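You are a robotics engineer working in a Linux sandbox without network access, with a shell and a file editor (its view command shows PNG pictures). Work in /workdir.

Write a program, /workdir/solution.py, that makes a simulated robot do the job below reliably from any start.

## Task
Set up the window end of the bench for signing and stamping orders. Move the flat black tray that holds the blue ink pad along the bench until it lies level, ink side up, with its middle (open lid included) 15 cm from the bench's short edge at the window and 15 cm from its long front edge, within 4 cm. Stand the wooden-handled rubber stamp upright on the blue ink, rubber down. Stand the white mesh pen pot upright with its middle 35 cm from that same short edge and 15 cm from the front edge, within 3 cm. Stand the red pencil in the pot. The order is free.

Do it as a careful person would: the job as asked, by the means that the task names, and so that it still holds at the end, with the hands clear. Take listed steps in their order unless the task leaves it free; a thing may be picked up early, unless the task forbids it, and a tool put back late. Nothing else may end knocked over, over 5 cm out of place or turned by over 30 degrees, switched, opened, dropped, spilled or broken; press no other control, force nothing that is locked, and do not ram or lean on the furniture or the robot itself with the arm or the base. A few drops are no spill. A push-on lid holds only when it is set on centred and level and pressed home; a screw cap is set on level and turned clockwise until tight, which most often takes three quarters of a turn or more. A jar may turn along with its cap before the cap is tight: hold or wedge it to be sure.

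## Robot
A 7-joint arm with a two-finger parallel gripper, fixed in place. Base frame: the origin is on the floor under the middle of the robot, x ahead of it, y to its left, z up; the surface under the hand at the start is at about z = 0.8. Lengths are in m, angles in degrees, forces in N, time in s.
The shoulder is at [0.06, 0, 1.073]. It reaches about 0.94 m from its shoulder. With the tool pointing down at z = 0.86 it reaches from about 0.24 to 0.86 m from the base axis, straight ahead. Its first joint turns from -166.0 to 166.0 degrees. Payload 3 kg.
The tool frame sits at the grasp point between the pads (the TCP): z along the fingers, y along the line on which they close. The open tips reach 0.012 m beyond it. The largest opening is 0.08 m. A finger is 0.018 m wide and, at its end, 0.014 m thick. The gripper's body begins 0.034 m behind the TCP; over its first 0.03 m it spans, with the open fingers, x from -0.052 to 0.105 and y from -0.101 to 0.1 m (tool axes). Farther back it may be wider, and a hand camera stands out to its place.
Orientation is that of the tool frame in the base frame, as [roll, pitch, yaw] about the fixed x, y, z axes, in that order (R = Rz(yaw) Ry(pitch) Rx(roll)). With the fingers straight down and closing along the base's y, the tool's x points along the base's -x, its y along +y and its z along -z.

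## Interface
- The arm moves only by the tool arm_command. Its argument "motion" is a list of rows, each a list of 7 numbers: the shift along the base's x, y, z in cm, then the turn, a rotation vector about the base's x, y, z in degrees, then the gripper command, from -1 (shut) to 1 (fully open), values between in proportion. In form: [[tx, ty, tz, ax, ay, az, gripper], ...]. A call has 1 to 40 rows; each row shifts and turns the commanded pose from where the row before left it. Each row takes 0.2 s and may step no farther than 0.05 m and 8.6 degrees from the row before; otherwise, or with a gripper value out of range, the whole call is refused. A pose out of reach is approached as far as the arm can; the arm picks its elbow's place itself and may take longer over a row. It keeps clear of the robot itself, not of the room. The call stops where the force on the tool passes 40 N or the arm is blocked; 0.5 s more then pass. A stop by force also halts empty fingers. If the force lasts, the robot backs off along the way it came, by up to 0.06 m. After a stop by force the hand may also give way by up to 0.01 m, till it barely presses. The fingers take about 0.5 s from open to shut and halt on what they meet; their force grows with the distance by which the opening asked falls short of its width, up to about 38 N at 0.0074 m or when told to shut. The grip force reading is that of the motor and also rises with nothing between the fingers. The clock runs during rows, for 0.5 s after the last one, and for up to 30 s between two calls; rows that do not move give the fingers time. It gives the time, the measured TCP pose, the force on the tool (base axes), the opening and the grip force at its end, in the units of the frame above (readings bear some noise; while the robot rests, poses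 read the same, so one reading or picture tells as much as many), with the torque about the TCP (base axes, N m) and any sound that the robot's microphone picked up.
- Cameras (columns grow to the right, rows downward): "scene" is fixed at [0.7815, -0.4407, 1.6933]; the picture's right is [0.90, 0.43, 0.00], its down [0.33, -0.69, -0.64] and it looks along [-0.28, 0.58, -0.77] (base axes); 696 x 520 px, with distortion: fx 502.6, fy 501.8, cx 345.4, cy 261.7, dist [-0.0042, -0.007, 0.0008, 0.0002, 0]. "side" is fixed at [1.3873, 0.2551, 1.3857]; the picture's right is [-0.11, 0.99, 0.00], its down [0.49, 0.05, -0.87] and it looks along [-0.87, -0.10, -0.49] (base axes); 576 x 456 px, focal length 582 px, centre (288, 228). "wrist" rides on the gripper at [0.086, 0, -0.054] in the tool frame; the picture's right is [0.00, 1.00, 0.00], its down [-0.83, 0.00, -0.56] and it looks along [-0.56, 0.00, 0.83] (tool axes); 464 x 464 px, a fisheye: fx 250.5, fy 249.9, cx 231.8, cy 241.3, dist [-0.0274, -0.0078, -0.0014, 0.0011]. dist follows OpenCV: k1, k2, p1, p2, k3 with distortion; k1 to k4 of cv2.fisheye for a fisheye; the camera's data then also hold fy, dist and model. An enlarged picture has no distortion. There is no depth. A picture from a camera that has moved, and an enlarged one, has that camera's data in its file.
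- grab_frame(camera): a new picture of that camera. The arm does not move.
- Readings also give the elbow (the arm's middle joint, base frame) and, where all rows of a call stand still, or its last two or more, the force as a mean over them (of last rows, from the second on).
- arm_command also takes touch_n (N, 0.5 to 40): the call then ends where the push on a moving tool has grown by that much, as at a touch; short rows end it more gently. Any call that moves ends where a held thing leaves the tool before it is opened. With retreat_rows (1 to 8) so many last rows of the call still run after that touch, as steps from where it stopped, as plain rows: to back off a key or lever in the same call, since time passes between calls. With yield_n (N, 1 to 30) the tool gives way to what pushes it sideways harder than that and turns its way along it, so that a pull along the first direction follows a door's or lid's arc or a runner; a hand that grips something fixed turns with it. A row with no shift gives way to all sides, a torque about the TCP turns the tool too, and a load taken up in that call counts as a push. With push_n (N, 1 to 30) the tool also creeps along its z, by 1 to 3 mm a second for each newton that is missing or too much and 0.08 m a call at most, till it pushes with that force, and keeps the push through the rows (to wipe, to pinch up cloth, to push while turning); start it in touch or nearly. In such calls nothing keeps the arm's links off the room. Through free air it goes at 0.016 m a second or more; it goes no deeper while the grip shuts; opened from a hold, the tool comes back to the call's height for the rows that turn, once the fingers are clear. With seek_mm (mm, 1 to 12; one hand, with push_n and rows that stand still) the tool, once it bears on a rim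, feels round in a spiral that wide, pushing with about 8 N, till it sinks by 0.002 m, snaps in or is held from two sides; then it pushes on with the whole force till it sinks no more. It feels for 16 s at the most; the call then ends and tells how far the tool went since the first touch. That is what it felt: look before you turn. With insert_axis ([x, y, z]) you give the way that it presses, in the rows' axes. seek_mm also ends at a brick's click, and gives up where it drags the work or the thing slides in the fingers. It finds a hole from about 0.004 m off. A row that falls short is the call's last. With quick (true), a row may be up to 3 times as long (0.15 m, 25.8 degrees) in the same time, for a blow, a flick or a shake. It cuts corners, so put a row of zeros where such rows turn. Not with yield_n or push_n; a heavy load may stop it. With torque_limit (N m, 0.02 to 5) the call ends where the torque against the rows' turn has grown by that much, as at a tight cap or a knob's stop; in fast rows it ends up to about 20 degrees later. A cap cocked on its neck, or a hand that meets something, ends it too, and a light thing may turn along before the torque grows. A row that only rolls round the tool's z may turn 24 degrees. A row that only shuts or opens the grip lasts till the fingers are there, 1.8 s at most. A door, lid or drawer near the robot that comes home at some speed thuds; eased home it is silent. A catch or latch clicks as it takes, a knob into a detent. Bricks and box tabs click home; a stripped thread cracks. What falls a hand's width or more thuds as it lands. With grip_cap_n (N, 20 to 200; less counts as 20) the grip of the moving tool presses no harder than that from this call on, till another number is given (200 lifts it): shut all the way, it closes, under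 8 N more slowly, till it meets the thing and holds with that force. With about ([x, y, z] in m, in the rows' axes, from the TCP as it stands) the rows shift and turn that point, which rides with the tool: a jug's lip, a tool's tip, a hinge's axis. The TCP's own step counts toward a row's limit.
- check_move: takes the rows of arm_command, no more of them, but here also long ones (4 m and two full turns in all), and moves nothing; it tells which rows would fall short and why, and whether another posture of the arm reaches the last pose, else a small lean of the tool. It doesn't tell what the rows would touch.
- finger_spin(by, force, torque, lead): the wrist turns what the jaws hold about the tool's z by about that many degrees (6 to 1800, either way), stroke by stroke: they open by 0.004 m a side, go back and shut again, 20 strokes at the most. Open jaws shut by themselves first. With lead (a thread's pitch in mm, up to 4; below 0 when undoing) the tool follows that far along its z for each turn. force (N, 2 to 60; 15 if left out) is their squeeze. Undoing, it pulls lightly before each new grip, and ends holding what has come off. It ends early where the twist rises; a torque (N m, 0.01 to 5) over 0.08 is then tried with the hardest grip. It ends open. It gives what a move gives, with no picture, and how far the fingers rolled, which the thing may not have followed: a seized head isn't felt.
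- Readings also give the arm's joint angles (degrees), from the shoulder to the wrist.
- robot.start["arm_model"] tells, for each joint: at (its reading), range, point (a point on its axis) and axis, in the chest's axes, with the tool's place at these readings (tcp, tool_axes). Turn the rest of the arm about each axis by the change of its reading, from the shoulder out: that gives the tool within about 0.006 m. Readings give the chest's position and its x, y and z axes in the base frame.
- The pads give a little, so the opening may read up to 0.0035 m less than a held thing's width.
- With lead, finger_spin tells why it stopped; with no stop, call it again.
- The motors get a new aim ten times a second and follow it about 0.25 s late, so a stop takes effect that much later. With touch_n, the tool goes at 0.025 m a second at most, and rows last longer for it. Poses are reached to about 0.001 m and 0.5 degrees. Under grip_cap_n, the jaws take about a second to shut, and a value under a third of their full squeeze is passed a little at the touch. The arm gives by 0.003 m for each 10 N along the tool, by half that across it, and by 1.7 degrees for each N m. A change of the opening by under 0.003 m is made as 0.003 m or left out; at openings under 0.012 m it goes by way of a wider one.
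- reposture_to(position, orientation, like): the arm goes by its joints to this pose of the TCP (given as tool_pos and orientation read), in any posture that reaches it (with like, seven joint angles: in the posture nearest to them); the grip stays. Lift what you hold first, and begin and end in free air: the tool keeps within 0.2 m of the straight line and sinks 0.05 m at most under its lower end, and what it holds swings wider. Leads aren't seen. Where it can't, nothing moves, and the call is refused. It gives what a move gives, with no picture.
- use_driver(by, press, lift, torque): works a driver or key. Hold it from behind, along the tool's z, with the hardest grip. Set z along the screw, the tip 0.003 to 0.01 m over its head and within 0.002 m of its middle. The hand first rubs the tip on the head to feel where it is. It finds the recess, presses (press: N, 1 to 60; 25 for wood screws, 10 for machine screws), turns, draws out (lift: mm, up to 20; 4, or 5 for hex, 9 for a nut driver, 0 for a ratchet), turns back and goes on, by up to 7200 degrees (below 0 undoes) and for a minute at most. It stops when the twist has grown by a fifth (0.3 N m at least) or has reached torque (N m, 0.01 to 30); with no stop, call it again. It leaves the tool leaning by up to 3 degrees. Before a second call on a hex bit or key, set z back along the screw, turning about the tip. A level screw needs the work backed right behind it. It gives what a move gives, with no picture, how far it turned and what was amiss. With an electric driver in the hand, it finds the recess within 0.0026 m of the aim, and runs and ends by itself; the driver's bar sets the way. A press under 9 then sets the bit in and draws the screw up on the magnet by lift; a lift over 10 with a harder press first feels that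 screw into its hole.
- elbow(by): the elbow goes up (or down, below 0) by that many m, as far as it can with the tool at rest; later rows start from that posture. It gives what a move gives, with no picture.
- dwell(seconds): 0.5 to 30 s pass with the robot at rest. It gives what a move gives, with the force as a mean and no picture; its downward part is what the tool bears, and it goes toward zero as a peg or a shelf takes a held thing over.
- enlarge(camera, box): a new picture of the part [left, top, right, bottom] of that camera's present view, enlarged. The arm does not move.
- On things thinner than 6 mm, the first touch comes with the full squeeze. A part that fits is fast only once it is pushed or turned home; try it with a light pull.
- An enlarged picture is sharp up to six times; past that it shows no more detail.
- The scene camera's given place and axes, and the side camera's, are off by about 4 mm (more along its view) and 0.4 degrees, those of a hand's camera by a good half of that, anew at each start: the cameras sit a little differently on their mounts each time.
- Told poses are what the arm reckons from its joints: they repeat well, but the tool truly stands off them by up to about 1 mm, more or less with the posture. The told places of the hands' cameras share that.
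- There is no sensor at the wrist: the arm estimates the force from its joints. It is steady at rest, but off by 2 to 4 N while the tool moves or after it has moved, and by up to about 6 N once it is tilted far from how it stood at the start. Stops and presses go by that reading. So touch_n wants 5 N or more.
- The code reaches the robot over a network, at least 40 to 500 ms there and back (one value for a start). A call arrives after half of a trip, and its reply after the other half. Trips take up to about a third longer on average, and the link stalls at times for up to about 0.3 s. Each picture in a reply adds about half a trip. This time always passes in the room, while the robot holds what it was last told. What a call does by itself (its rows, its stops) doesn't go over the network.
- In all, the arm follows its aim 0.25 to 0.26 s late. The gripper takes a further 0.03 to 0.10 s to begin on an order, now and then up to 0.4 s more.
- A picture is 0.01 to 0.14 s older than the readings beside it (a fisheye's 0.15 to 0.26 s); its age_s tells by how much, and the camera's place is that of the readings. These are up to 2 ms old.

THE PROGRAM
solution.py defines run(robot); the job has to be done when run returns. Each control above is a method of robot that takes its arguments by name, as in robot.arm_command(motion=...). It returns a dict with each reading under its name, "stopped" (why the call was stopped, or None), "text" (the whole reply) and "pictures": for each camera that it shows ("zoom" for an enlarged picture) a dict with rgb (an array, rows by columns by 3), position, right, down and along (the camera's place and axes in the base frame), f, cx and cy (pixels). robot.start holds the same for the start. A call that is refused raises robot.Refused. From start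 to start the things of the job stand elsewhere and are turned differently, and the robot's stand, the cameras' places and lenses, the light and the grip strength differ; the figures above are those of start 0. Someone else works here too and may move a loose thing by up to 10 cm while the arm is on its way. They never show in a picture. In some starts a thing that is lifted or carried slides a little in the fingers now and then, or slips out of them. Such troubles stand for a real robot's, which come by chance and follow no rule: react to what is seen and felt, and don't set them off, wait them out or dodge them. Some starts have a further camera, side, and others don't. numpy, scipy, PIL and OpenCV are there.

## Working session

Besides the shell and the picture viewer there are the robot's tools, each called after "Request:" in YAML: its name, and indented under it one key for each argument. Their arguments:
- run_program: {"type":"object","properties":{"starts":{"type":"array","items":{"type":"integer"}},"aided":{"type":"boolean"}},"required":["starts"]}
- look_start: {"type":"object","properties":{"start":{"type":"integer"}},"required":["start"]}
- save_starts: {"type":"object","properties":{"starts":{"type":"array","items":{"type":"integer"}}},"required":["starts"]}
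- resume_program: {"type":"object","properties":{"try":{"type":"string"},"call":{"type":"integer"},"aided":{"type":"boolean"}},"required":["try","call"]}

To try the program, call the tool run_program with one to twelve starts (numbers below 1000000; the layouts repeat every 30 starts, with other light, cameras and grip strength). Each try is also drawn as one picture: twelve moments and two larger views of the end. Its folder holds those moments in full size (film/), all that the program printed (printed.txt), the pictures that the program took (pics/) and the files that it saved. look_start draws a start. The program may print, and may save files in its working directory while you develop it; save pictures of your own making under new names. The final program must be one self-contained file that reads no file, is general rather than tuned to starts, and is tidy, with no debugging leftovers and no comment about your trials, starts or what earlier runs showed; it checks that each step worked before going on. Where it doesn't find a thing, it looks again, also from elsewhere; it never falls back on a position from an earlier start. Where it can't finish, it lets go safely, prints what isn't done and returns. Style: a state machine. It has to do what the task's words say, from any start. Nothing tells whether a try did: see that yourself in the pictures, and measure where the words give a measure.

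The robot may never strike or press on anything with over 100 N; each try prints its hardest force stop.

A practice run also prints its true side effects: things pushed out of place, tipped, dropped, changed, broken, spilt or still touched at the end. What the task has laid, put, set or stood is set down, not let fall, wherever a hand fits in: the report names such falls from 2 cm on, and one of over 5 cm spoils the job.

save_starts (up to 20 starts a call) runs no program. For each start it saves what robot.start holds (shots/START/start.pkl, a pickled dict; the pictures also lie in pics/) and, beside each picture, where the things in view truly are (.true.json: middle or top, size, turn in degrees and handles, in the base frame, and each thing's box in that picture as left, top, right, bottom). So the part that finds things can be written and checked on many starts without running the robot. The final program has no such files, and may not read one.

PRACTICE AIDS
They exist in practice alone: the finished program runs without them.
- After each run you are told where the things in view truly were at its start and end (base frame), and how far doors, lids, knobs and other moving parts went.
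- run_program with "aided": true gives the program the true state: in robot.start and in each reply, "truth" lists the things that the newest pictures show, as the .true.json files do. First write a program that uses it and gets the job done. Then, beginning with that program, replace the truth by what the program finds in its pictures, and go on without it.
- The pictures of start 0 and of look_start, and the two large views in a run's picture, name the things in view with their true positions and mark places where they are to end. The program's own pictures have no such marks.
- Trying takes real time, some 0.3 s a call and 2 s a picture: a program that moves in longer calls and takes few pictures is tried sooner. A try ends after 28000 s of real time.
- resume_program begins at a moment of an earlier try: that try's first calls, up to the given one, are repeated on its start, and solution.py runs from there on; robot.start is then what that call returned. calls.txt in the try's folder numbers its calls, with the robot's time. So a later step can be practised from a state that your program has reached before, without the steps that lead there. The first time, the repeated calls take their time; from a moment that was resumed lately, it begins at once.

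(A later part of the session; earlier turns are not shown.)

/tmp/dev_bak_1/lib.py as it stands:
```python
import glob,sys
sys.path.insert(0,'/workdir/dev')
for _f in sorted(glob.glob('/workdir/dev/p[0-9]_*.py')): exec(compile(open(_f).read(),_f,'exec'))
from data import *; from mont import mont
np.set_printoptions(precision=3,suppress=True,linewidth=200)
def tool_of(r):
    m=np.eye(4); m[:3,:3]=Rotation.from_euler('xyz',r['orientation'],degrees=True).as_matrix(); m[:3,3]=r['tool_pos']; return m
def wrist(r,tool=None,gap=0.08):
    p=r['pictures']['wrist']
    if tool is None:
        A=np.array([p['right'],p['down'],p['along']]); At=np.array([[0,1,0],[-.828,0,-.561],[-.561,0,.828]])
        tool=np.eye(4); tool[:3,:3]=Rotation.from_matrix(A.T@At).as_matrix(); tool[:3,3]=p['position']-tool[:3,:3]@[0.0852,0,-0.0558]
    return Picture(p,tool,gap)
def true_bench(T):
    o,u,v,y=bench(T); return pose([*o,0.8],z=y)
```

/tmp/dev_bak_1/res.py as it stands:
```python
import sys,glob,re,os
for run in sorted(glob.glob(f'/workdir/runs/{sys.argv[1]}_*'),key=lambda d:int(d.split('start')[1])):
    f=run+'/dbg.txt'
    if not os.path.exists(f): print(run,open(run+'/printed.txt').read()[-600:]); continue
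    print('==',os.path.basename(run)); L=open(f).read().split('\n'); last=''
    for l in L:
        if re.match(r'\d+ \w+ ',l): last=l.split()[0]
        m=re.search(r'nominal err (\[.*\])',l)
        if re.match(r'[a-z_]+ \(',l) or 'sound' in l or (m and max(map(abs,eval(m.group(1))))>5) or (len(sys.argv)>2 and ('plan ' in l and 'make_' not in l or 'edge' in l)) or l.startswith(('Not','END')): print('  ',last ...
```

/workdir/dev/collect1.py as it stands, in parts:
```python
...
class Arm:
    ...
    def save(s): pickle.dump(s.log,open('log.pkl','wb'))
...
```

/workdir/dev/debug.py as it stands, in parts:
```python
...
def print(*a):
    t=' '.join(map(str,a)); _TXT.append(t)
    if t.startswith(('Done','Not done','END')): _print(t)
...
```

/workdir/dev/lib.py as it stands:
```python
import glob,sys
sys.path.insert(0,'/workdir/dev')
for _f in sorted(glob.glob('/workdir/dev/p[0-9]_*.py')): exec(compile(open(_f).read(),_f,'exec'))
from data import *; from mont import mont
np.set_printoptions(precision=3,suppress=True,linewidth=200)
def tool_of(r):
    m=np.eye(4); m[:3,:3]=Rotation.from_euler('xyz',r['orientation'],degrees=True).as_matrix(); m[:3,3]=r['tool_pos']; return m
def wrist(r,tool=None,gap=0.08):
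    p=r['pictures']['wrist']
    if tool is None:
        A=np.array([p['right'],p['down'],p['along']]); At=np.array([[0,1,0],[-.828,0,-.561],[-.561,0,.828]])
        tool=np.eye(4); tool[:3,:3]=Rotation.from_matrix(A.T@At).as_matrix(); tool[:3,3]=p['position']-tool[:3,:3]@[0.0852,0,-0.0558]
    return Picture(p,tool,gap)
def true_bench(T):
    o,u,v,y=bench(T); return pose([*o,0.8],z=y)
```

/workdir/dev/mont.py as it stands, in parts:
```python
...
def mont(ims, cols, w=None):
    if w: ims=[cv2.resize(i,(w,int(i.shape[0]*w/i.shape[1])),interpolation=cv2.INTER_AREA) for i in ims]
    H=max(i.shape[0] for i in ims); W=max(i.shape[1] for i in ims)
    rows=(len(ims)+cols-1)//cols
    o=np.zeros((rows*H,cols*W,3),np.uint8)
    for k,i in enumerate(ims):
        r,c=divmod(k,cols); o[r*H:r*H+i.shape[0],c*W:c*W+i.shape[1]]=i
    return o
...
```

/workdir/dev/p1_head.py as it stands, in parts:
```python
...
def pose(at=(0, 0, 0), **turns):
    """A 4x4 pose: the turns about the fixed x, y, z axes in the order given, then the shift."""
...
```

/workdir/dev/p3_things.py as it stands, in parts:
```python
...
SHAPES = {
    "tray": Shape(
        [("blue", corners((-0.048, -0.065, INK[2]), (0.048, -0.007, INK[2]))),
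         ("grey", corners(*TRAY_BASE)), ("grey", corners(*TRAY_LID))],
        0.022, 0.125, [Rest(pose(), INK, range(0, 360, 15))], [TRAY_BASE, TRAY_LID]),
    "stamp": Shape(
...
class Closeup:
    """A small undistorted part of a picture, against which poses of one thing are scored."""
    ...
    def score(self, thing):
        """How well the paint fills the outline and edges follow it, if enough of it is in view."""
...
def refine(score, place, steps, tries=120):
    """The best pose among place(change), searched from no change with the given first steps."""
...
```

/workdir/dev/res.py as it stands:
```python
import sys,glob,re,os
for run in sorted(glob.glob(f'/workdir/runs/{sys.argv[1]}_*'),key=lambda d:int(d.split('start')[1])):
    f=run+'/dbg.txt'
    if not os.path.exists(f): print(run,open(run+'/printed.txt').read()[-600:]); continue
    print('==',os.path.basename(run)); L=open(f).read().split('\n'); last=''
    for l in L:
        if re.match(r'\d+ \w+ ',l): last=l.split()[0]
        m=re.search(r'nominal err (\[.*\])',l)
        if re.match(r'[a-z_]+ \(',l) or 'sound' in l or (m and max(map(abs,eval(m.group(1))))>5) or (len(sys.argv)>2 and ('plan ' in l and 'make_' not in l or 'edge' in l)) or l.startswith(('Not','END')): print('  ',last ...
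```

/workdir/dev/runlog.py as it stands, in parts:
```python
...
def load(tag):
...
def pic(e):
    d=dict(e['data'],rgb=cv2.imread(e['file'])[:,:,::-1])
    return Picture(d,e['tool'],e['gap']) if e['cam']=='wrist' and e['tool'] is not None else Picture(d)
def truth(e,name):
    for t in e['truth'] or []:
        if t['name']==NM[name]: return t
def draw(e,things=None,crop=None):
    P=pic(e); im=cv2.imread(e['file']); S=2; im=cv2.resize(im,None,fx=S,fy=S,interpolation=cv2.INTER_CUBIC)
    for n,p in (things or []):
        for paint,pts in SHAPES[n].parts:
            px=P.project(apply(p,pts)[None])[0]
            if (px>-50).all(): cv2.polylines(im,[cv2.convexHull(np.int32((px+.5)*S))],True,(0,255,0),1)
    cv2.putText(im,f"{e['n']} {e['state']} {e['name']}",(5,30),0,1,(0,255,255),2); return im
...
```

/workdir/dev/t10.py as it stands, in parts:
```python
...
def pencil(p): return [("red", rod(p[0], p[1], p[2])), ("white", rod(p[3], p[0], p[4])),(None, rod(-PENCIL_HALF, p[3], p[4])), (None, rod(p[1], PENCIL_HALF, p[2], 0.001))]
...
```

View /workdir/runs/026_start64/film.png

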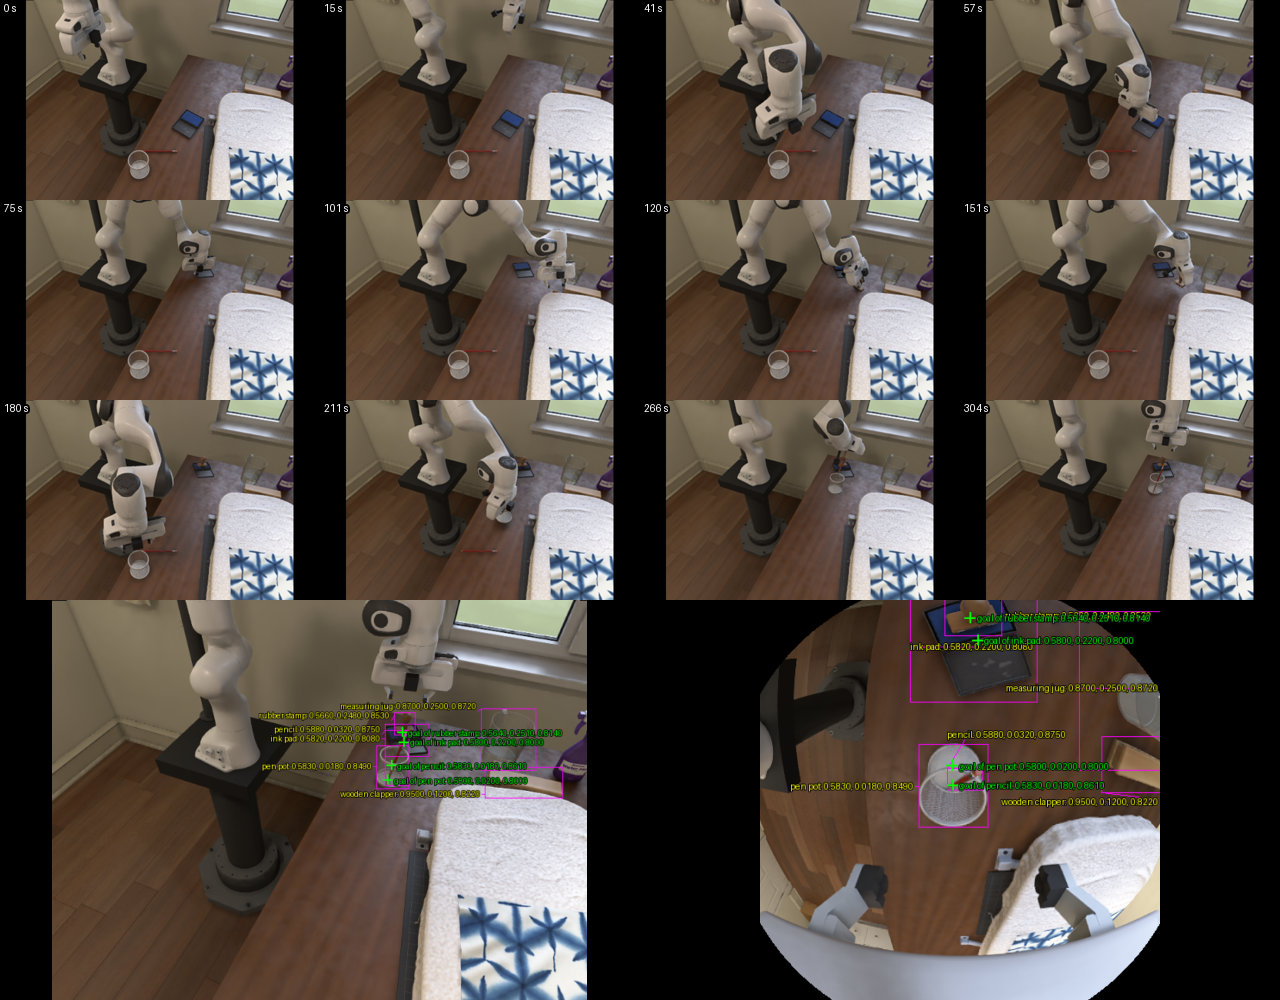

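Request:
run_program:
  starts: [72,73,74,75,76,77,78,79,98,106,94,107]
  aided: true

```text
start 72: the program ran to its end; ended at 291 s after 198 calls; force stops 0; side effects: none; picture: runs/027_start72/film.png
truly, at the start (base frame, m): ink pad middle [0.571, 0.297, 0.808], turned 55.0 degrees; bench left end top [0.36, 0.488, 0.8], turned -45.0 degrees; rubber stamp middle [0.44, 0.26, 0.839], turned -90.0 degrees; ink pad top [0.601, 0.276, 0.814], turned 55.0 degrees; pen pot middle [0.655, 0.047, 0.849], turned 6.0 degrees; pencil middle [0.804, -0.01, 0.804], turned 94.0 degrees
truly, at the end (base frame, m): ink pad middle [0.291, 0.53, 0.808], turned 60.0 degrees; bench left end top [0.36, 0.488, 0.8], turned -45.0 degrees; rubber stamp middle [0.325, 0.513, 0.853], turned -123.0 degrees; ink pad top [0.323, 0.512, 0.814], turned 60.0 degrees; pen pot middle [0.437, 0.388, 0.849], turned 5.0 degrees; pencil middle [0.425, 0.398, 0.876], turned 141.0 degrees; measuring jug middle [0.473, 0.757, 0.872], turned 155.0 degrees; wooden clapper middle [0.622, 0.721, 0.822], turned 48.0 degrees
truly, parts that move: water mist bottle trigger turns from 0 (shut) to 20 (open) degrees: -0 at the start, -0 to -0 on the way, -0 at the end
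Done.
END t 291.1 tries {'stamp': 1, 'tray': 1, 'pot': 1, 'pencil': 3} cpu 29

start 73: the program ran to its end; ended at 300 s after 211 calls; force stops 0; side effects: none; picture: runs/027_start73/film.png
truly, at the start (base frame, m): ink pad middle [0.501, 0.275, 0.808], turned 154.0 degrees; bench left end top [0.325, 0.594, 0.8], turned -45.0 degrees; rubber stamp middle [0.46, 0.438, 0.839], turned 174.0 degrees; ink pad top [0.517, 0.308, 0.814], turned 154.0 degrees; pen pot middle [0.702, 0.292, 0.849], turned 132.0 degrees; pencil middle [0.943, 0.013, 0.804], turned 76.0 degrees
truly, at the end (base frame, m): ink pad middle [0.262, 0.638, 0.808], turned 150.0 degrees; bench left end top [0.325, 0.594, 0.8], turned -45.0 degrees; rubber stamp middle [0.278, 0.669, 0.853], turned 148.0 degrees; ink pad top [0.28, 0.669, 0.814], turned 150.0 degrees; pen pot middle [0.398, 0.494, 0.849], turned 134.0 degrees; pencil middle [0.409, 0.483, 0.875], turned 139.0 degrees; measuring jug middle [0.438, 0.863, 0.872], turned 155.0 degrees; wooden clapper middle [0.587, 0.827, 0.822], turned 48.0 degrees
truly, parts that move: water mist bottle trigger turns from 0 (shut) to 20 (open) degrees: -0 at the start, -0 to -0 on the way, -0 at the end
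Done.
END t 300.0 tries {'stamp': 1, 'tray': 3, 'pot': 1, 'pencil': 2} cpu 29

start 74: the program ran to its end; ended at 418 s after 308 calls; force stops 0; side effects: none; picture: runs/027_start74/film.png
truly, at the start (base frame, m): ink pad middle [0.518, 0.18, 0.808], turned 21.0 degrees; bench left end top [0.325, 0.523, 0.8], turned -45.0 degrees; rubber stamp middle [0.525, 0.458, 0.839], turned 147.0 degrees; ink pad top [0.531, 0.147, 0.814], turned 21.0 degrees; pen pot middle [0.758, 0.047, 0.849], turned -22.0 degrees; pencil middle [0.792, -0.055, 0.804], turned -152.0 degrees
truly, at the end (base frame, m): ink pad middle [0.262, 0.564, 0.808], turned 60.0 degrees; bench left end top [0.325, 0.523, 0.8], turned -45.0 degrees; rubber stamp middle [0.298, 0.546, 0.853], turned -122.0 degrees; ink pad top [0.293, 0.546, 0.814], turned 60.0 degrees; pen pot middle [0.4, 0.421, 0.849], turned -11.0 degrees; pencil middle [0.391, 0.433, 0.875], turned -45.0 degrees; measuring jug middle [0.438, 0.792, 0.872], turned 155.0 degrees; wooden clapper middle [0.587, 0.757, 0.822], turned 48.0 degrees
truly, parts that move: water mist bottle trigger turns from 0 (shut) to 20 (open) degrees: -0 at the start, -0 to -0 on the way, -0 at the end
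Done.
END t 418.3 tries {'tray': 1, 'stamp': 2, 'pot': 3, 'pencil': 6} cpu 27

start 75: the program ran to its end; ended at 284 s after 207 calls; force stops 0; side effects: none; picture: runs/027_start75/film.png
truly, at the start (base frame, m): ink pad middle [0.586, 0.175, 0.808], turned -45.0 degrees; bench left end top [0.36, 0.559, 0.8], turned -45.0 degrees; rubber stamp middle [0.511, 0.41, 0.839], turned -104.0 degrees; ink pad top [0.561, 0.149, 0.814], turned -45.0 degrees; pen pot middle [0.866, 0.017, 0.849], turned 47.0 degrees; pencil middle [0.817, -0.046, 0.804], turned -33.0 degrees
truly, at the end (base frame, m): ink pad middle [0.294, 0.595, 0.808], turned -45.0 degrees; bench left end top [0.36, 0.559, 0.8], turned -45.0 degrees; rubber stamp middle [0.272, 0.571, 0.853], turned -44.0 degrees; ink pad top [0.268, 0.57, 0.814], turned -45.0 degrees; pen pot middle [0.434, 0.456, 0.849], turned 54.0 degrees; pencil middle [0.422, 0.465, 0.874], turned -37.0 degrees; measuring jug middle [0.473, 0.828, 0.872], turned 155.0 degrees; wooden clapper middle [0.622, 0.792, 0.822], turned 48.0 degrees
truly, parts that move: water mist bottle trigger turns from 0 (shut) to 20 (open) degrees: -0 at the start, -0 to -0 on the way, -0 at the end
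Done.
END t 283.7 tries {'stamp': 2, 'tray': 1, 'pot': 1, 'pencil': 1} cpu 28

start 76: the program ran to its end; ended at 262 s after 167 calls; force stops 0; side effects: none; picture: runs/027_start76/film.png
truly, at the start (base frame, m): ink pad middle [0.585, 0.235, 0.808], turned -36.0 degrees; bench left end top [0.325, 0.523, 0.8], turned -45.0 degrees; rubber stamp middle [0.456, 0.544, 0.839], turned -78.0 degrees; ink pad top [0.564, 0.206, 0.814], turned -36.0 degrees; pen pot middle [0.665, 0.124, 0.849], turned 35.0 degrees; pencil middle [0.777, 0.007, 0.804], turned -36.0 degrees
truly, at the end (base frame, m): ink pad middle [0.251, 0.567, 0.808], turned 45.0 degrees; bench left end top [0.325, 0.523, 0.8], turned -45.0 degrees; rubber stamp middle [0.273, 0.541, 0.853], turned -133.0 degrees; ink pad top [0.277, 0.541, 0.814], turned 45.0 degrees; pen pot middle [0.393, 0.422, 0.849], turned 30.0 degrees; pencil middle [0.382, 0.432, 0.875], turned -38.0 degrees; measuring jug middle [0.438, 0.792, 0.872], turned 155.0 degrees; wooden clapper middle [0.587, 0.757, 0.822], turned 48.0 degrees
truly, parts that move: water mist bottle trigger turns from 0 (shut) to 20 (open) degrees: -0 at the start, -0 to -0 on the way, -0 at the end
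Done.
END t 261.4 tries {'tray': 1, 'stamp': 1, 'pot': 1, 'pencil': 1} cpu 18

start 77: the program ran to its end; ended at 477 s after 296 calls; force stops 0; side effects: none; picture: runs/027_start77/film.png
truly, at the start (base frame, m): ink pad middle [0.616, 0.076, 0.808], turned -53.0 degrees; bench left end top [0.325, 0.523, 0.8], turned -45.0 degrees; rubber stamp middle [0.51, 0.175, 0.839], turned 89.0 degrees; ink pad top [0.587, 0.054, 0.814], turned -53.0 degrees; pen pot middle [0.707, 0.184, 0.849], turned -45.0 degrees; pencil middle [0.914, 0.042, 0.804], turned -50.0 degrees
truly, at the end (base frame, m): ink pad middle [0.261, 0.563, 0.808], turned -60.0 degrees; bench left end top [0.325, 0.523, 0.8], turned -45.0 degrees; rubber stamp middle [0.232, 0.545, 0.853], turned 121.0 degrees; ink pad top [0.23, 0.544, 0.814], turned -60.0 degrees; pen pot middle [0.406, 0.422, 0.849], turned -49.0 degrees; pencil middle [0.399, 0.435, 0.875], turned -59.0 degrees; measuring jug middle [0.438, 0.792, 0.872], turned 155.0 degrees; wooden clapper middle [0.587, 0.757, 0.822], turned 48.0 degrees
truly, parts that move: water mist bottle trigger turns from 0 (shut) to 20 (open) degrees: -0 at the start, -0 to -0 on the way, -0 at the end
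Done.
END t 476.5 tries {'stamp': 2, 'tray': 1, 'pot': 1, 'pencil': 6} cpu 39

start 78: the program ran to its end; ended at 283 s after 196 calls; force stops 0; side effects: none; picture: runs/027_start78/film.png
truly, at the start (base frame, m): ink pad middle [0.45, 0.296, 0.808], turned -3.0 degrees; bench left end top [0.29, 0.559, 0.8], turned -45.0 degrees; rubber stamp middle [0.494, 0.544, 0.839], turned 139.0 degrees; ink pad top [0.449, 0.26, 0.814], turned -3.0 degrees; pen pot middle [0.588, 0.184, 0.849], turned 78.0 degrees; pencil middle [0.689, 0.057, 0.804], turned 98.0 degrees
truly, at the end (base frame, m): ink pad middle [0.219, 0.603, 0.808], turned 45.0 degrees; bench left end top [0.29, 0.559, 0.8], turned -45.0 degrees; rubber stamp middle [0.241, 0.579, 0.853], turned -135.0 degrees; ink pad top [0.245, 0.577, 0.814], turned 45.0 degrees; pen pot middle [0.358, 0.459, 0.849], turned 81.0 degrees; pencil middle [0.348, 0.472, 0.876], turned 119.0 degrees; measuring jug middle [0.403, 0.827, 0.872], turned 155.0 degrees; wooden clapper middle [0.552, 0.792, 0.822], turned 48.0 degrees
truly, parts that move: water mist bottle trigger turns from 0 (shut) to 20 (open) degrees: -0 at the start, -0 to -0 on the way, -0 at the end
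Done.
END t 282.4 tries {'tray': 2, 'stamp': 1, 'pot': 1, 'pencil': 2} cpu 24

start 79: the program ran to its end; ended at 323 s after 192 calls; force stops 0; side effects: none; picture: runs/027_start79/film.png
truly, at the start (base frame, m): ink pad middle [0.493, 0.278, 0.808], turned -125.0 degrees; bench left end top [0.29, 0.488, 0.8], turned -45.0 degrees; rubber stamp middle [0.429, 0.446, 0.839], turned -58.0 degrees; ink pad top [0.463, 0.299, 0.814], turned -125.0 degrees; pen pot middle [0.634, -0.021, 0.849], turned 124.0 degrees; pencil middle [0.838, -0.125, 0.804], turned 139.0 degrees
truly, at the end (base frame, m): ink pad middle [0.221, 0.529, 0.808], turned -120.0 degrees; bench left end top [0.29, 0.488, 0.8], turned -45.0 degrees; rubber stamp middle [0.192, 0.546, 0.853], turned 58.0 degrees; ink pad top [0.19, 0.547, 0.814], turned -120.0 degrees; pen pot middle [0.364, 0.386, 0.849], turned 120.0 degrees; pencil middle [0.35, 0.394, 0.876], turned 146.0 degrees; measuring jug middle [0.403, 0.757, 0.872], turned 155.0 degrees; wooden clapper middle [0.552, 0.721, 0.822], turned 48.0 degrees
truly, parts that move: water mist bottle trigger turns from 0 (shut) to 20 (open) degrees: -0 at the start, -0 to -0 on the way, -0 at the end
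Done.
END t 322.6 tries {'tray': 2, 'stamp': 1, 'pot': 1, 'pencil': 1} cpu 21

start 98: the program ran to its end; ended at 283 s after 176 calls; force stops 0; side effects: none; picture: runs/027_start98/film.png
truly, at the start (base frame, m): ink pad middle [0.439, 0.27, 0.808], turned 131.0 degrees; bench left end top [0.29, 0.559, 0.8], turned -45.0 degrees; rubber stamp middle [0.634, 0.306, 0.839], turned -169.0 degrees; ink pad top [0.466, 0.293, 0.814], turned 131.0 degrees; pen pot middle [0.801, 0.077, 0.849], turned 130.0 degrees; pencil middle [0.865, -0.008, 0.804], turned -127.0 degrees
truly, at the end (base frame, m): ink pad middle [0.219, 0.599, 0.808], turned 135.0 degrees; bench left end top [0.29, 0.559, 0.8], turned -45.0 degrees; rubber stamp middle [0.242, 0.623, 0.853], turned -45.0 degrees; ink pad top [0.245, 0.624, 0.814], turned 135.0 degrees; pen pot middle [0.358, 0.457, 0.849], turned 129.0 degrees; pencil middle [0.37, 0.447, 0.876], turned -40.0 degrees; measuring jug middle [0.403, 0.827, 0.872], turned 155.0 degrees; wooden clapper middle [0.552, 0.792, 0.822], turned 48.0 degrees
truly, parts that move: water mist bottle trigger turns from 0 (shut) to 20 (open) degrees: -0 at the start, -0 to -0 on the way, -0 at the end; spray button slides from 0 (shut) to 5 (open) mm: -0 at the start, -0 to -0 on the way, -0 at the end; steam burst button slides from 0 (shut) to 5 (open) mm: -0 at the start, -0 to -0 on the way, -0 at the end
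Done.
END t 282.2 tries {'tray': 1, 'stamp': 1, 'pot': 1, 'pencil': 1} cpu 15

start 106: the program ran to its end; ended at 256 s after 172 calls; force stops 0; side effects: none; picture: runs/027_start106/film.png
truly, at the start (base frame, m): ink pad middle [0.585, 0.235, 0.808], turned -36.0 degrees; bench left end top [0.325, 0.523, 0.8], turned -45.0 degrees; rubber stamp middle [0.456, 0.544, 0.839], turned -78.0 degrees; ink pad top [0.564, 0.205, 0.814], turned -36.0 degrees; pen pot middle [0.665, 0.124, 0.849], turned 34.0 degrees; pencil middle [0.777, 0.006, 0.804], turned -36.0 degrees
truly, at the end (base frame, m): ink pad middle [0.257, 0.567, 0.808], turned 45.0 degrees; bench left end top [0.325, 0.523, 0.8], turned -45.0 degrees; rubber stamp middle [0.286, 0.542, 0.853], turned -133.0 degrees; ink pad top [0.283, 0.542, 0.814], turned 45.0 degrees; pen pot middle [0.398, 0.425, 0.849], turned 39.0 degrees; pencil middle [0.391, 0.44, 0.875], turned -45.0 degrees; measuring jug middle [0.438, 0.792, 0.872], turned 155.0 degrees; wooden clapper middle [0.587, 0.757, 0.822], turned 48.0 degrees
truly, parts that move: water mist bottle trigger turns from 0 (shut) to 20 (open) degrees: -0 at the start, -0 to -0 on the way, -0 at the end
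Done.
END t 255.8 tries {'tray': 1, 'stamp': 1, 'pot': 1, 'pencil': 1} cpu 18

start 94: the program ran to its end; ended at 299 s after 207 calls; force stops 0; side effects: none; picture: runs/027_start94/film.png
truly, at the start (base frame, m): ink pad middle [0.62, -0.248, 0.808], turned 166.0 degrees; bench left end top [0.6, 0.14, 0.8], turned -90.0 degrees; rubber stamp middle [0.805, 0.014, 0.839], turned -73.0 degrees; ink pad top [0.629, -0.213, 0.814], turned 166.0 degrees; pen pot middle [0.5, -0.564, 0.849], turned -27.0 degrees; pencil middle [0.54, -0.451, 0.804], turned -158.0 degrees
truly, at the end (base frame, m): ink pad middle [0.577, 0.216, 0.808], turned -150.0 degrees; bench left end top [0.6, 0.14, 0.8], turned -90.0 degrees; rubber stamp middle [0.557, 0.248, 0.853], turned -150.0 degrees; ink pad top [0.559, 0.247, 0.814], turned -150.0 degrees; pen pot middle [0.576, 0.021, 0.849], turned -32.0 degrees; pencil middle [0.579, 0.035, 0.875], turned -100.0 degrees; measuring jug middle [0.87, 0.25, 0.872], turned 110.0 degrees; wooden clapper middle [0.95, 0.12, 0.822], turned 3.0 degrees
truly, parts that move: water mist bottle trigger turns from 0 (shut) to 20 (open) degrees: -0 at the start, -0 to -0 on the way, -0 at the end
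Done.
END t 298.4 tries {'tray': 1, 'stamp': 2, 'pot': 1, 'pencil': 1} cpu 28

start 107: the program ran to its end; ended at 488 s after 339 calls; force stops 0; side effects: none; picture: runs/027_start107/film.png
truly, at the start (base frame, m): ink pad middle [0.616, 0.076, 0.808], turned -53.0 degrees; bench left end top [0.325, 0.523, 0.8], turned -45.0 degrees; rubber stamp middle [0.51, 0.175, 0.839], turned 89.0 degrees; ink pad top [0.587, 0.054, 0.814], turned -53.0 degrees; pen pot middle [0.707, 0.184, 0.849], turned -45.0 degrees; pencil middle [0.914, 0.042, 0.804], turned -50.0 degrees
truly, at the end (base frame, m): ink pad middle [0.256, 0.564, 0.808], turned -60.0 degrees; bench left end top [0.325, 0.523, 0.8], turned -45.0 degrees; rubber stamp middle [0.222, 0.545, 0.853], turned 118.0 degrees; ink pad top [0.225, 0.546, 0.814], turned -60.0 degrees; pen pot middle [0.396, 0.419, 0.849], turned -45.0 degrees; pencil middle [0.257, 0.633, 0.812], turned -73.0 degrees; measuring jug middle [0.438, 0.792, 0.872], turned 155.0 degrees; wooden clapper middle [0.587, 0.757, 0.822], turned 48.0 degrees
truly, parts that move: water mist bottle trigger turns from 0 (shut) to 20 (open) degrees: -0 at the start, -0 to -0 on the way, -0 at the end
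Not done: the pencil is not standing in the pot.
END t 487.6 tries {'stamp': 2, 'tray': 1, 'pot': 1, 'pencil': 12} cpu 60
```

```bash
cd /workdir/dev && python3 res.py 027 | grep -v "no room" | cut -c1-120; grep -n -A42 "inspect pencil" ../runs/027_start107/dbg.txt | grep -v -E "reposture|make_plan [a-z]" | head -75 | cut -c1-150
```

```text
== 027_start72
   168 held gap 0.0054 nominal err [8, -7, 1]
   168 held gap 0.0054 nominal err [8, -7, 0]
   168 held gap 0.0054 nominal err [4, -3, -10]
   181 place (pencil): it met something on the way down
   198 END t 291.1 tries {'stamp': 1, 'tray': 1, 'pot': 1, 'pencil': 3} cpu 29
== 027_start73
   62 approach (tray): it is not under the hand
   76 approach (tray): it is not under the hand
   211 END t 300.0 tries {'stamp': 1, 'tray': 3, 'pot': 1, 'pencil': 2} cpu 29
== 027_start74
   64 approach (stamp): it is not under the hand
   123 carry (pot): stopped in row 8: the held thing left the tool; the commanded pose is now the measured one
   223 carry (pencil): stopped in row 10: the held thing left the tool; the commanded pose is now the measured one
   253 carry (pencil): stopped in row 5: the held thing left the tool; the commanded pose is now the measured one
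   308 END t 418.3 tries {'tray': 1, 'stamp': 2, 'pot': 3, 'pencil': 6} cpu 27
== 027_start75
   207 END t 283.7 tries {'stamp': 2, 'tray': 1, 'pot': 1, 'pencil': 1} cpu 28
== 027_start76
   105 held gap 0.0023 nominal err [1, 2, 25]
   167 END t 261.4 tries {'tray': 1, 'stamp': 1, 'pot': 1, 'pencil': 1} cpu 18
== 027_start77
   209 held gap 0.0066 nominal err [1, 0, 14]
   209 held gap 0.0066 nominal err [-1, 0, 15]
   239 carry (pencil): stopped in row 4: the held thing left the tool; the commanded pose is now the measured one
   296 END t 476.5 tries {'stamp': 2, 'tray': 1, 'pot': 1, 'pencil': 6} cpu 39
== 027_start78
   33 approach (tray): it has moved
   146 approach (pencil): it has moved
   196 END t 282.4 tries {'tray': 2, 'stamp': 1, 'pot': 1, 'pencil': 2} cpu 24
== 027_start79
   33 approach (tray): it is not under the hand
   192 END t 322.6 tries {'tray': 2, 'stamp': 1, 'pot': 1, 'pencil': 1} cpu 21
== 027_start94
   207 END t 298.4 tries {'tray': 1, 'stamp': 2, 'pot': 1, 'pencil': 1} cpu 28
== 027_start98
   145 held gap 0.0059 nominal err [1, 7, 0]
   145 held gap 0.0059 nominal err [-2, 2, -6]
   176 END t 282.2 tries {'tray': 1, 'stamp': 1, 'pot': 1, 'pencil': 1} cpu 15
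== 027_start106
   172 END t 255.8 tries {'tray': 1, 'stamp': 1, 'pot': 1, 'pencil': 1} cpu 18
== 027_start107
   238 carry (pencil): stopped in row 5: the held thing left the tool; the commanded pose is now the measured one
   264 held gap 0.0052 nominal err [1, -1, 12]
   264 held gap 0.0052 nominal err [12, -10, 5]
   277 place (pencil): it met something on the way down
   339 Not done: the pencil is not standing in the pot.
   339 END t 487.6 tries {'stamp': 2, 'tray': 1, 'pot': 1, 'pencil': 12} cpu 60
68:155 inspect pencil t=191 j=[43, 1, 4, 130, 0, 49, 18]
70-   plan pencil cost 0.51 room 11 to [0.98, 0.21, 0.0] tilt 30/30 n RAKE cpu 6.0
71-159 approach pencil t=197 j=[12, 37, -13, 74, 8, 70, -4]
72-167 rake pencil t=212 j=[-2, 57, 6, 69, 26, 32, -58]
73-   feel left 5.3 z 0.8150 f [-0.1, 0.4, 0.9]
74-   feel left 32.5 z 0.8164 f [0.7, 0.6, -0.1]
75-172 review pencil t=222 j=[-6, 44, 8, 84, 27, 31, -62]
76-   pencil at [0.983, 0.236, 0.004] tilt 0 err [-2, -1, 0]
77:175 inspect pencil t=224 j=[-6, 44, 8, 84, 27, 31, -62]
79-   plan pencil cost 0.29 room 38 to [0.98, 0.19, 0.0] tilt 15/15 n RAKE cpu 2.9
80-179 approach pencil t=229 j=[11, 37, -12, 74, 8, 70, -4]
81-187 rake pencil t=239 j=[2, 62, 0, 55, 11, 51, -43]
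82-   feel left 5.5 z 0.8141 f [1.3, 1.8, 1.0]
83-   feel left 2.2 z 0.8141 f [0.7, 1.3, 0.0]
84-192 review pencil t=251 j=[-2, 43, 1, 80, 12, 46, -47]
85-   pencil at [0.977, 0.179, 0.004] tilt 0 err [-2, -2, 0]
86:195 inspect pencil t=253 j=[-2, 43, 1, 80, 12, 46, -47]
88-   plan pencil cost 0.25 room 48 to [0.86, 0.14, 0.0] tilt 0/0 n 8 cpu 1.1
89-199 approach pencil t=258 j=[6, 37, -10, 73, 6, 71, -3]
90-207 grasp pencil t=269 j=[-4, 54, 9, 67, -9, 60, -124]
91-   feel left 5.7 z 0.8122 f [-0.4, 1.5, -0.5]
92-   held gap 0.0055 nominal err [1, -2, -1]
93-   held gap 0.0055 nominal err [2, -1, -1]
94-217 place pencil t=284 j=[-14, 34, 20, 108, -17, 40, -159]
95-   feel left 0.9 z 0.8725 f [-0.9, 0.8, -0.7]
96-   feel left 0.6 z 0.8207 f [-0.1, 0.7, 0.1]
97-   feel left 0.8 z 0.8123 f [-0.7, 0.1, 1.3]
98-222 review pencil t=296 j=[-17, 26, 23, 108, -14, 48, -161]
99-   pencil at [0.858, 0.139, 0.004] tilt 0 err [0, 0, 0]
100:225 inspect pencil t=298 j=[-17, 26, 23, 108, -14, 48, -161]
103-   plan pencil cost 1.22 room 21 to [0.34, 0.15, 0.08] tilt 12/54 n 29 cpu 0.2
104-230 approach pencil t=307 j=[20, 28, -20, 89, 10, 65, -6]
105-238 grasp pencil t=319 j=[6, 26, -1, 121, -4, 22, -165]
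106-   feel left 5.6 z 0.8138 f [-0.4, 0.4, -0.7]
107-   held gap 0.0052 nominal err [1, 0, -1]
108-     246 arm_command stopped in row 5: the held thing left the tool; the commanded pose is now the measured one [18.4, 28.0, -5.6, 120.4, -9.3, 21
109-carry (pencil): stopped in row 5: the held thing left the tool; the commanded pose is now the measured one
110-246 recover pencil t=332 j=[18, 28, -6, 120, -9, 22, -142]
111-249 review pencil t=336 j=[18, 13, -4, 124, -10, 33, -142]
112-   pencil at [0.824, 0.16, 0.004] tilt 0 err [2, -2, 0]
113:252 inspect pencil t=338 j=[18, 13, -4, 124, -10, 33, -142]
115-   plan pencil cost 1.15 room 24 to [0.34, 0.15, 0.08] tilt 22/44 n 27 cpu 0.2
116-256 approach pencil t=345 j=[25, 27, -21, 90, 10, 64, -6]
117-264 grasp pencil t=357 j=[20, 24, -11, 127, -23, 9, -136]
118-   feel left 6.0 z 0.8148 f [0.9, 1.0, -0.2]
119-   held gap 0.0055 nominal err [-1, -1, -1]
120-   held gap 0.0052 nominal err [1, -1, 12]
121-   held gap 0.0052 nominal err [12, -10, 5]
122-277 place pencil t=378 j=[46, 3, -3, 121, 48, 70, -119]
123-   feel left 45.7 z 1.0427 f [-1.1, 2.0, 1.1]
124-place (pencil): it met something on the way down
125-279 recover pencil t=382 j=[46, 2, -2, 122, 47, 70, -119]
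126-   feel left 84.8 z 1.0424 f [-0.9, 3.1, 4.0]
127-281 review pencil t=386 j=[46, 4, -2, 122, 48, 68, -120]
128-290 search pencil t=399 j=[43, 1, 13, 124, 0, 55, -65]
129-   pencil at [0.103, 0.202, 0.004] tilt 0 err [1, -1, -8]
130:298 inspect pencil t=408 j=[57, 22, 18, 92, -7, 66, 5]
132-make_plan (pencil): there is no room to take it
133-304 recover pencil t=420 j=[4, 36, -20, 63, 12, 82, 12]
134:305 inspect pencil t=421 j=[4, 36, -20, 63, 12, 82, 12]
136-make_plan (pencil): there is no room to take it
137-311 recover pencil t=434 j=[49, 5, 13, 108, -1, 67, 17]
138:312 inspect pencil t=435 j=[49, 5, 13, 108, -1, 67, 17]
140-make_plan (pencil): there is no room to take it
141-318 recover pencil t=447 j=[32, 2, 4, 111, 0, 66, -8]
142:319 inspect pencil t=449 j=[32, 2, 4, 111, 0, 66, -8]
144-make_plan (pencil): there is no room to take it
145-325 recover pencil t=461 j=[18, 18, -5, 90, 2, 72, -32]
146:326 inspect pencil t=462 j=[18, 18, -5, 90, 2, 72, -32]
148-make_plan (pencil): there is no room to take it
149-332 recover pencil t=477 j=[5, 36, -14, 64, 8, 81, -52]
150-333 check pencil t=478 j=[5, 36, -14, 64, 8, 81, -52]
151-339 finish None t=488 j=[42, 0, 15, 120, 0, 60, 92]
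152-Not done: the pencil is not standing in the pot.
153-END t 487.6 tries {'stamp': 2, 'tray': 1, 'pot': 1, 'pencil': 12} cpu 60
```

View /workdir/runs/027_start107/film.png

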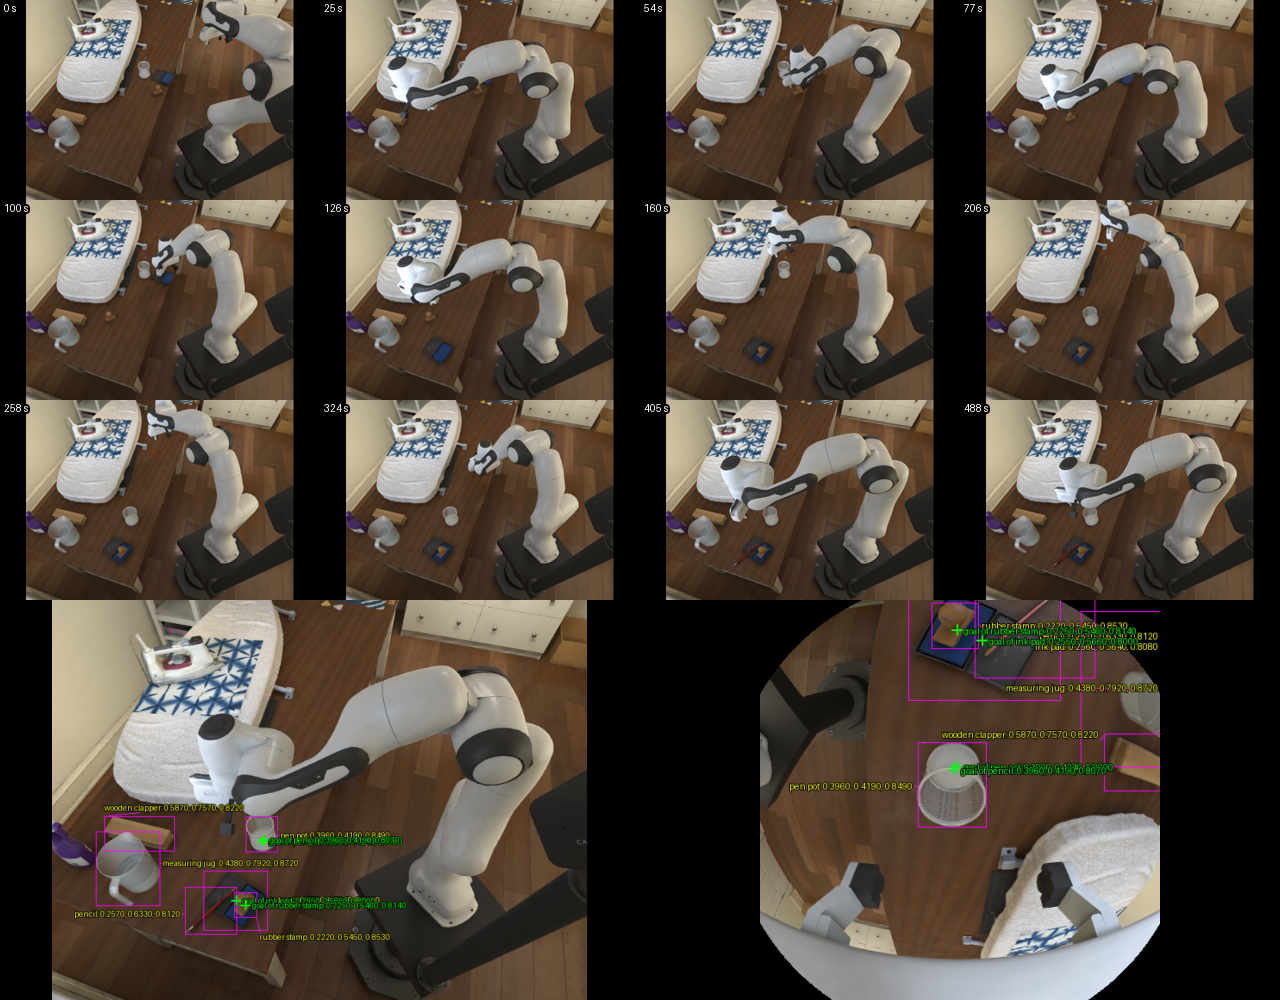

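```bash
cd /workdir/dev && cat > t40.py <<'E'
from runlog import *
ims=[]
for tag,a,b in (('027_start107',240,280),('027_start72',175,183),('027_start77',215,222),('027_start106',148,156)):
    D,L=load(tag)
    for e in L:
        if e['state']=='carry' and e['name']=='pencil' and a<=e['n']<=b:
            ims.append(draw(e,[('pencil',e['tool']@np.linalg.inv(e['grasp']))]))
            if len(ims)==1: print(truth(e,'pencil'))
print(len(ims)); cv2.imwrite('/workdir/m1.png',mont(ims[:8],4,380))
E
python3 t40.py
```

```text
{'name': 'pencil', 'centre': [0.741, 0.049, 0.832], 'size': [0.172, 0.008, 0.008], 'yaw': -5.0, 'tilt': 79, 'foot_top_z': [0.827, 0.836]}
12
```

View /workdir/m1.png

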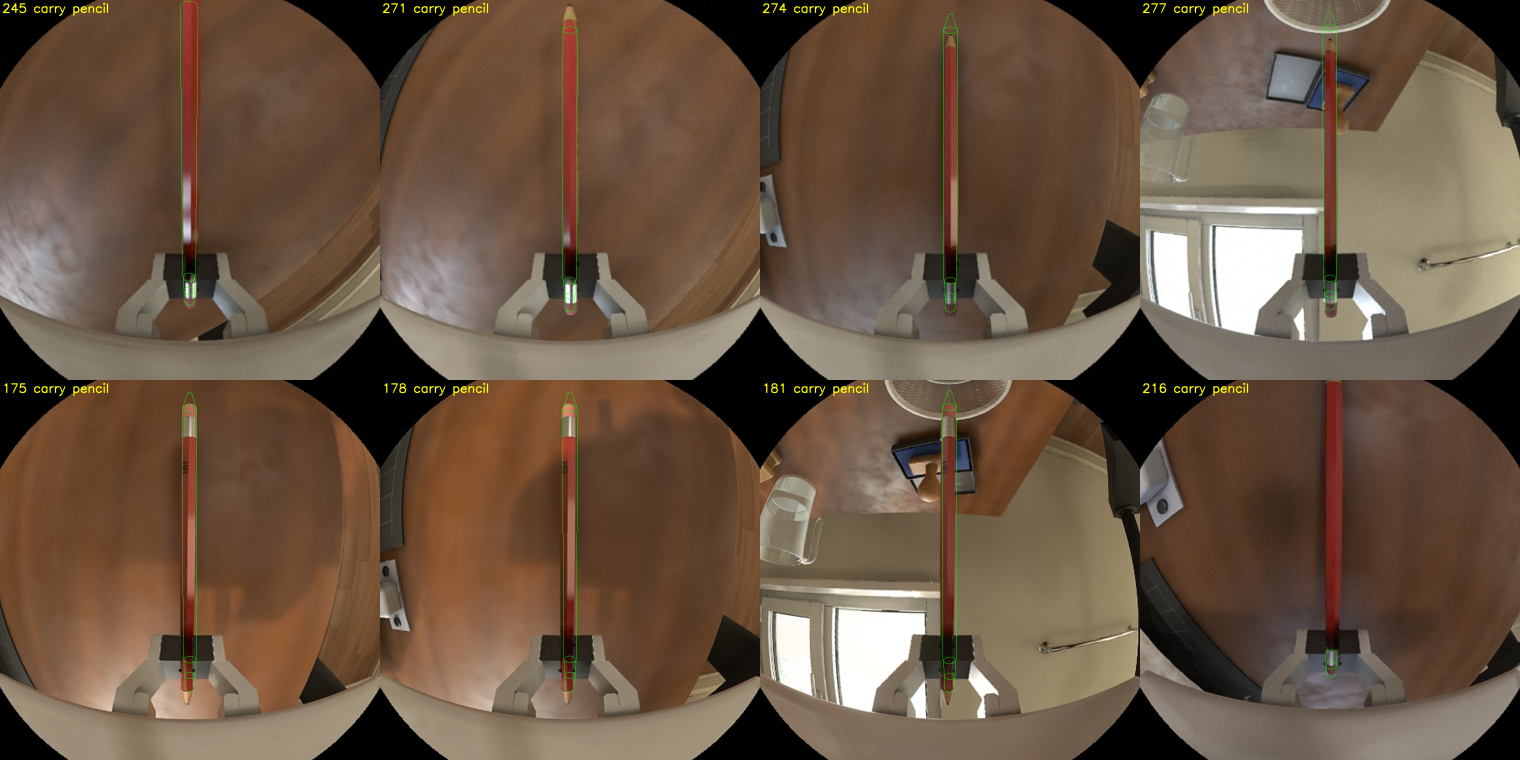

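```bash
cd /workdir/dev && grep -n -B3 -A12 "met something" ../runs/027_start72/dbg.txt | cut -c1-120 | head -30; cat >> p3_things.py <<'E'


def sight_pencil_in_hand(picture, tool, pencil):
    """The held pencil, which may have swung about the line of the grip or slid along itself."""
    in_hand = np.linalg.inv(tool) @ pencil
    pinch = pose(in_hand[:3, 3] - in_hand[:3, 0] * in_hand[0, 3] / in_hand[0, 0])
    closeup = Closeup(picture, SHAPES["pencil"], pencil[:3, 3], 200)

    def place(swing, slide, turn):
        return (tool @ pinch @ pose(y=swing) @ np.linalg.inv(pinch) @ in_hand
                @ pose((slide, 0, 0), z=turn))

    found = []
    for turn in (0, 180):
        first = max(itertools.product(range(-48, 49, 6), (-0.008, 0, 0.008)),
                    key=lambda c: closeup.score(place(*c, turn)))
        found.append(refine(closeup.score, lambda change: place(*(first + change), turn),
                            np.array([2, 0.003]), 40))
    return max(found, key=lambda s: s.score)
E
cat > t41.py <<'E'
from runlog import *
import time
rows=[]
for run in sorted(glob.glob('/workdir/runs/02[1267]_*'))[int(sys.argv[1])::2]:
    D,L=load(os.path.basename(run))
    for e in L:
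        t=truth(e,'pencil')
        if e['state']=='carry' and e['name']=='pencil' and t and e['gap']>0.003:
            nom=e['tool']@np.linalg.inv(e['grasp']); t0=time.time()
            s=sight_pencil_in_hand(pic(e),e['tool'],nom)
            A=e['tool'][:3,:3]; ax=nom[:3,0]*np.sign(nom[:3,0]@A[:,2]+1e-3); nr=np.cross(A[:,1],ax)
            f=lambda p:[(p[:3,3]-t['centre'])@ax*1000,(p[:3,3]-t['centre'])@nr*1000]
            rows.append([int(run.split('start')[1]),e['n'],*np.linalg.inv(e['grasp'])[[0,2],3]*1000,s.score,*f(nom),*f(s.pose),np.degrees(np.arccos(min(1,abs(nom[:3,0]@s.pose[:3,0])))),time.time()-t0])
np.save(f'r{sys.argv[1]}.npy',rows)
E
cat > t42.py <<'E'
import numpy as np
np.set_printoptions(precision=2,suppress=True,linewidth=200)
r=np.vstack([np.load('r0.npy'),np.load('r1.npy')]); print(len(r),'cpu',r[:,-1].mean())
m=r[:,2]>20
for nm,k in (('camera side',m),('other',~m)):
    print(nm,k.sum(),'score',np.percentile(r[k,4],[0,5,50]),'nominal |along|,|across|',np.percentile(abs(r[k,5:7]),[50,95,100],axis=0).T.round(1).tolist(),'fit',np.percentile(abs(r[k,7:9]),[50,95,100],axis=0).T.round(1).tolist())
print(r[(abs(r[:,6])>5)|(abs(r[:,8])>5)|(abs(r[:,7])>7)][:24,:-1])
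E
(python3 t41.py 0 & python3 t41.py 1; wait); python3 t42.py
```

```text
77-181 place pencil t=261 j=[19, 5, 20, 119, 43, 73, -121]
78-   feel left 0.5 z 0.9984 f [0.5, 2.0, 2.2]
79-   feel left 22.5 z 0.9692 f [2.5, 1.0, 1.1]
80:place (pencil): it met something on the way down
81-184 recover pencil t=271 j=[22, 5, 16, 119, 44, 73, -121]
82-185 review pencil t=272 j=[22, 5, 16, 119, 44, 73, -121]
83-   pencil at [0.274, 0.146, 0.07] tilt 48 err [-50, 42, -6]
84-188 inspect pencil t=274 j=[22, 5, 16, 119, 44, 73, -121]
85-     190 reposture_to None [41.2, 2.2, 13.2, 123.6, -0.3, 54.4, -0.1]
86-   pencil at [0.339, 0.153, 0.076] tilt 55 err [1, 0, 0]
87-192 check pencil t=283 j=[41, 2, 13, 124, 0, 54, 0]
88-198 finish None t=291 j=[39, 0, 12, 120, 0, 60, 87]
89-Done.
90-END t 291.1 tries {'stamp': 1, 'tray': 1, 'pot': 1, 'pencil': 3} cpu 29
192 cpu 0.32485545550783473
camera side 166 score [0.45 0.55 0.74] nominal |along|,|across| [[2.2, 6.0, 10.8], [0.5, 1.8, 16.1]] fit [[25.4, 40.4, 56.2], [21.5, 55.7, 115.0]]
other 26 score [0.   0.02 0.12] nominal |along|,|across| [[2.9, 6.6, 6.8], [0.4, 0.9, 0.9]] fit [[19.3, 45.3, 54.6], [8.9, 85.3, 87.7]]
[[ 30.   142.    51.7   21.32   0.64   6.28   0.26  37.87 -22.82  15.29]
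 [ 30.   145.    51.7   21.32   0.66   5.7   -0.17  21.64 -18.57  14.98]
 [ 30.   148.    51.7   21.32   0.62   6.02   0.18  34.48 -31.04  21.  ]
 [ 30.   151.    51.7   21.32   0.68   5.78   0.63  22.53 -19.26  15.95]
 [ 30.   154.    51.7   21.32   0.64   5.85   1.47  26.26 -19.27  15.81]
 [ 32.   145.   -46.88  30.8    0.02   3.04   0.2   32.71  61.83  37.53]
 [ 32.   148.   -46.88  30.8    0.05   2.45   0.11  54.56  77.62  37.05]
 [ 32.   151.   -46.88  30.8    0.13   2.85   0.08  42.93  77.86  40.64]
 [ 32.   154.   -46.88  30.8    0.     2.33  -0.89  -7.2  -14.17  17.94]
 [ 32.   157.   -46.88  30.8    0.03   2.69   0.5  -22.48   2.78   5.14]
 [ 35.   182.   -51.7   21.32   0.02  -0.39   0.52  -7.49  -0.01   0.66]
 [ 35.   185.   -51.7   21.32   0.06   0.4    0.35 -11.58  -1.19   2.16]
 [ 35.   188.   -51.7   21.32   0.04  -0.25  -0.58  -7.88  -1.47   1.12]
 [ 35.   191.   -51.7   21.32   0.07  -0.15  -0.76 -13.69  -1.41   0.95]
 [ 37.   165.    46.88  30.8    0.63   0.73  -0.99  30.81 -83.44  45.64]
 [ 37.   168.    46.88  30.8    0.6    0.85  -0.2   24.58 -31.5   22.85]
 [ 37.   171.    46.88  30.8    0.67   0.32  -0.71  16.65 -49.97  36.38]
 [ 37.   174.    46.88  30.8    0.72   0.72  -0.51  20.46 -43.8   31.63]
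 [ 37.   177.    46.88  30.8    0.66   0.89  -0.68  21.12 -41.17  29.77]
 [ 37.   180.    46.88  30.8    0.61   0.23  -0.13  20.94 -43.55  31.35]
 [ 37.   183.    46.88  30.8    0.49   0.71  -0.77  16.71 -52.25  37.72]
 [ 37.   186.    46.88  30.8    0.58   0.38  -0.43  17.7  -48.09  35.07]
 [ 39.   185.    51.7   21.32   0.81   2.65   0.17  56.18 -34.39  18.  ]
 [ 39.   188.    51.7   21.32   0.79   2.67   1.6   23.23 -23.12  18.61]]
```

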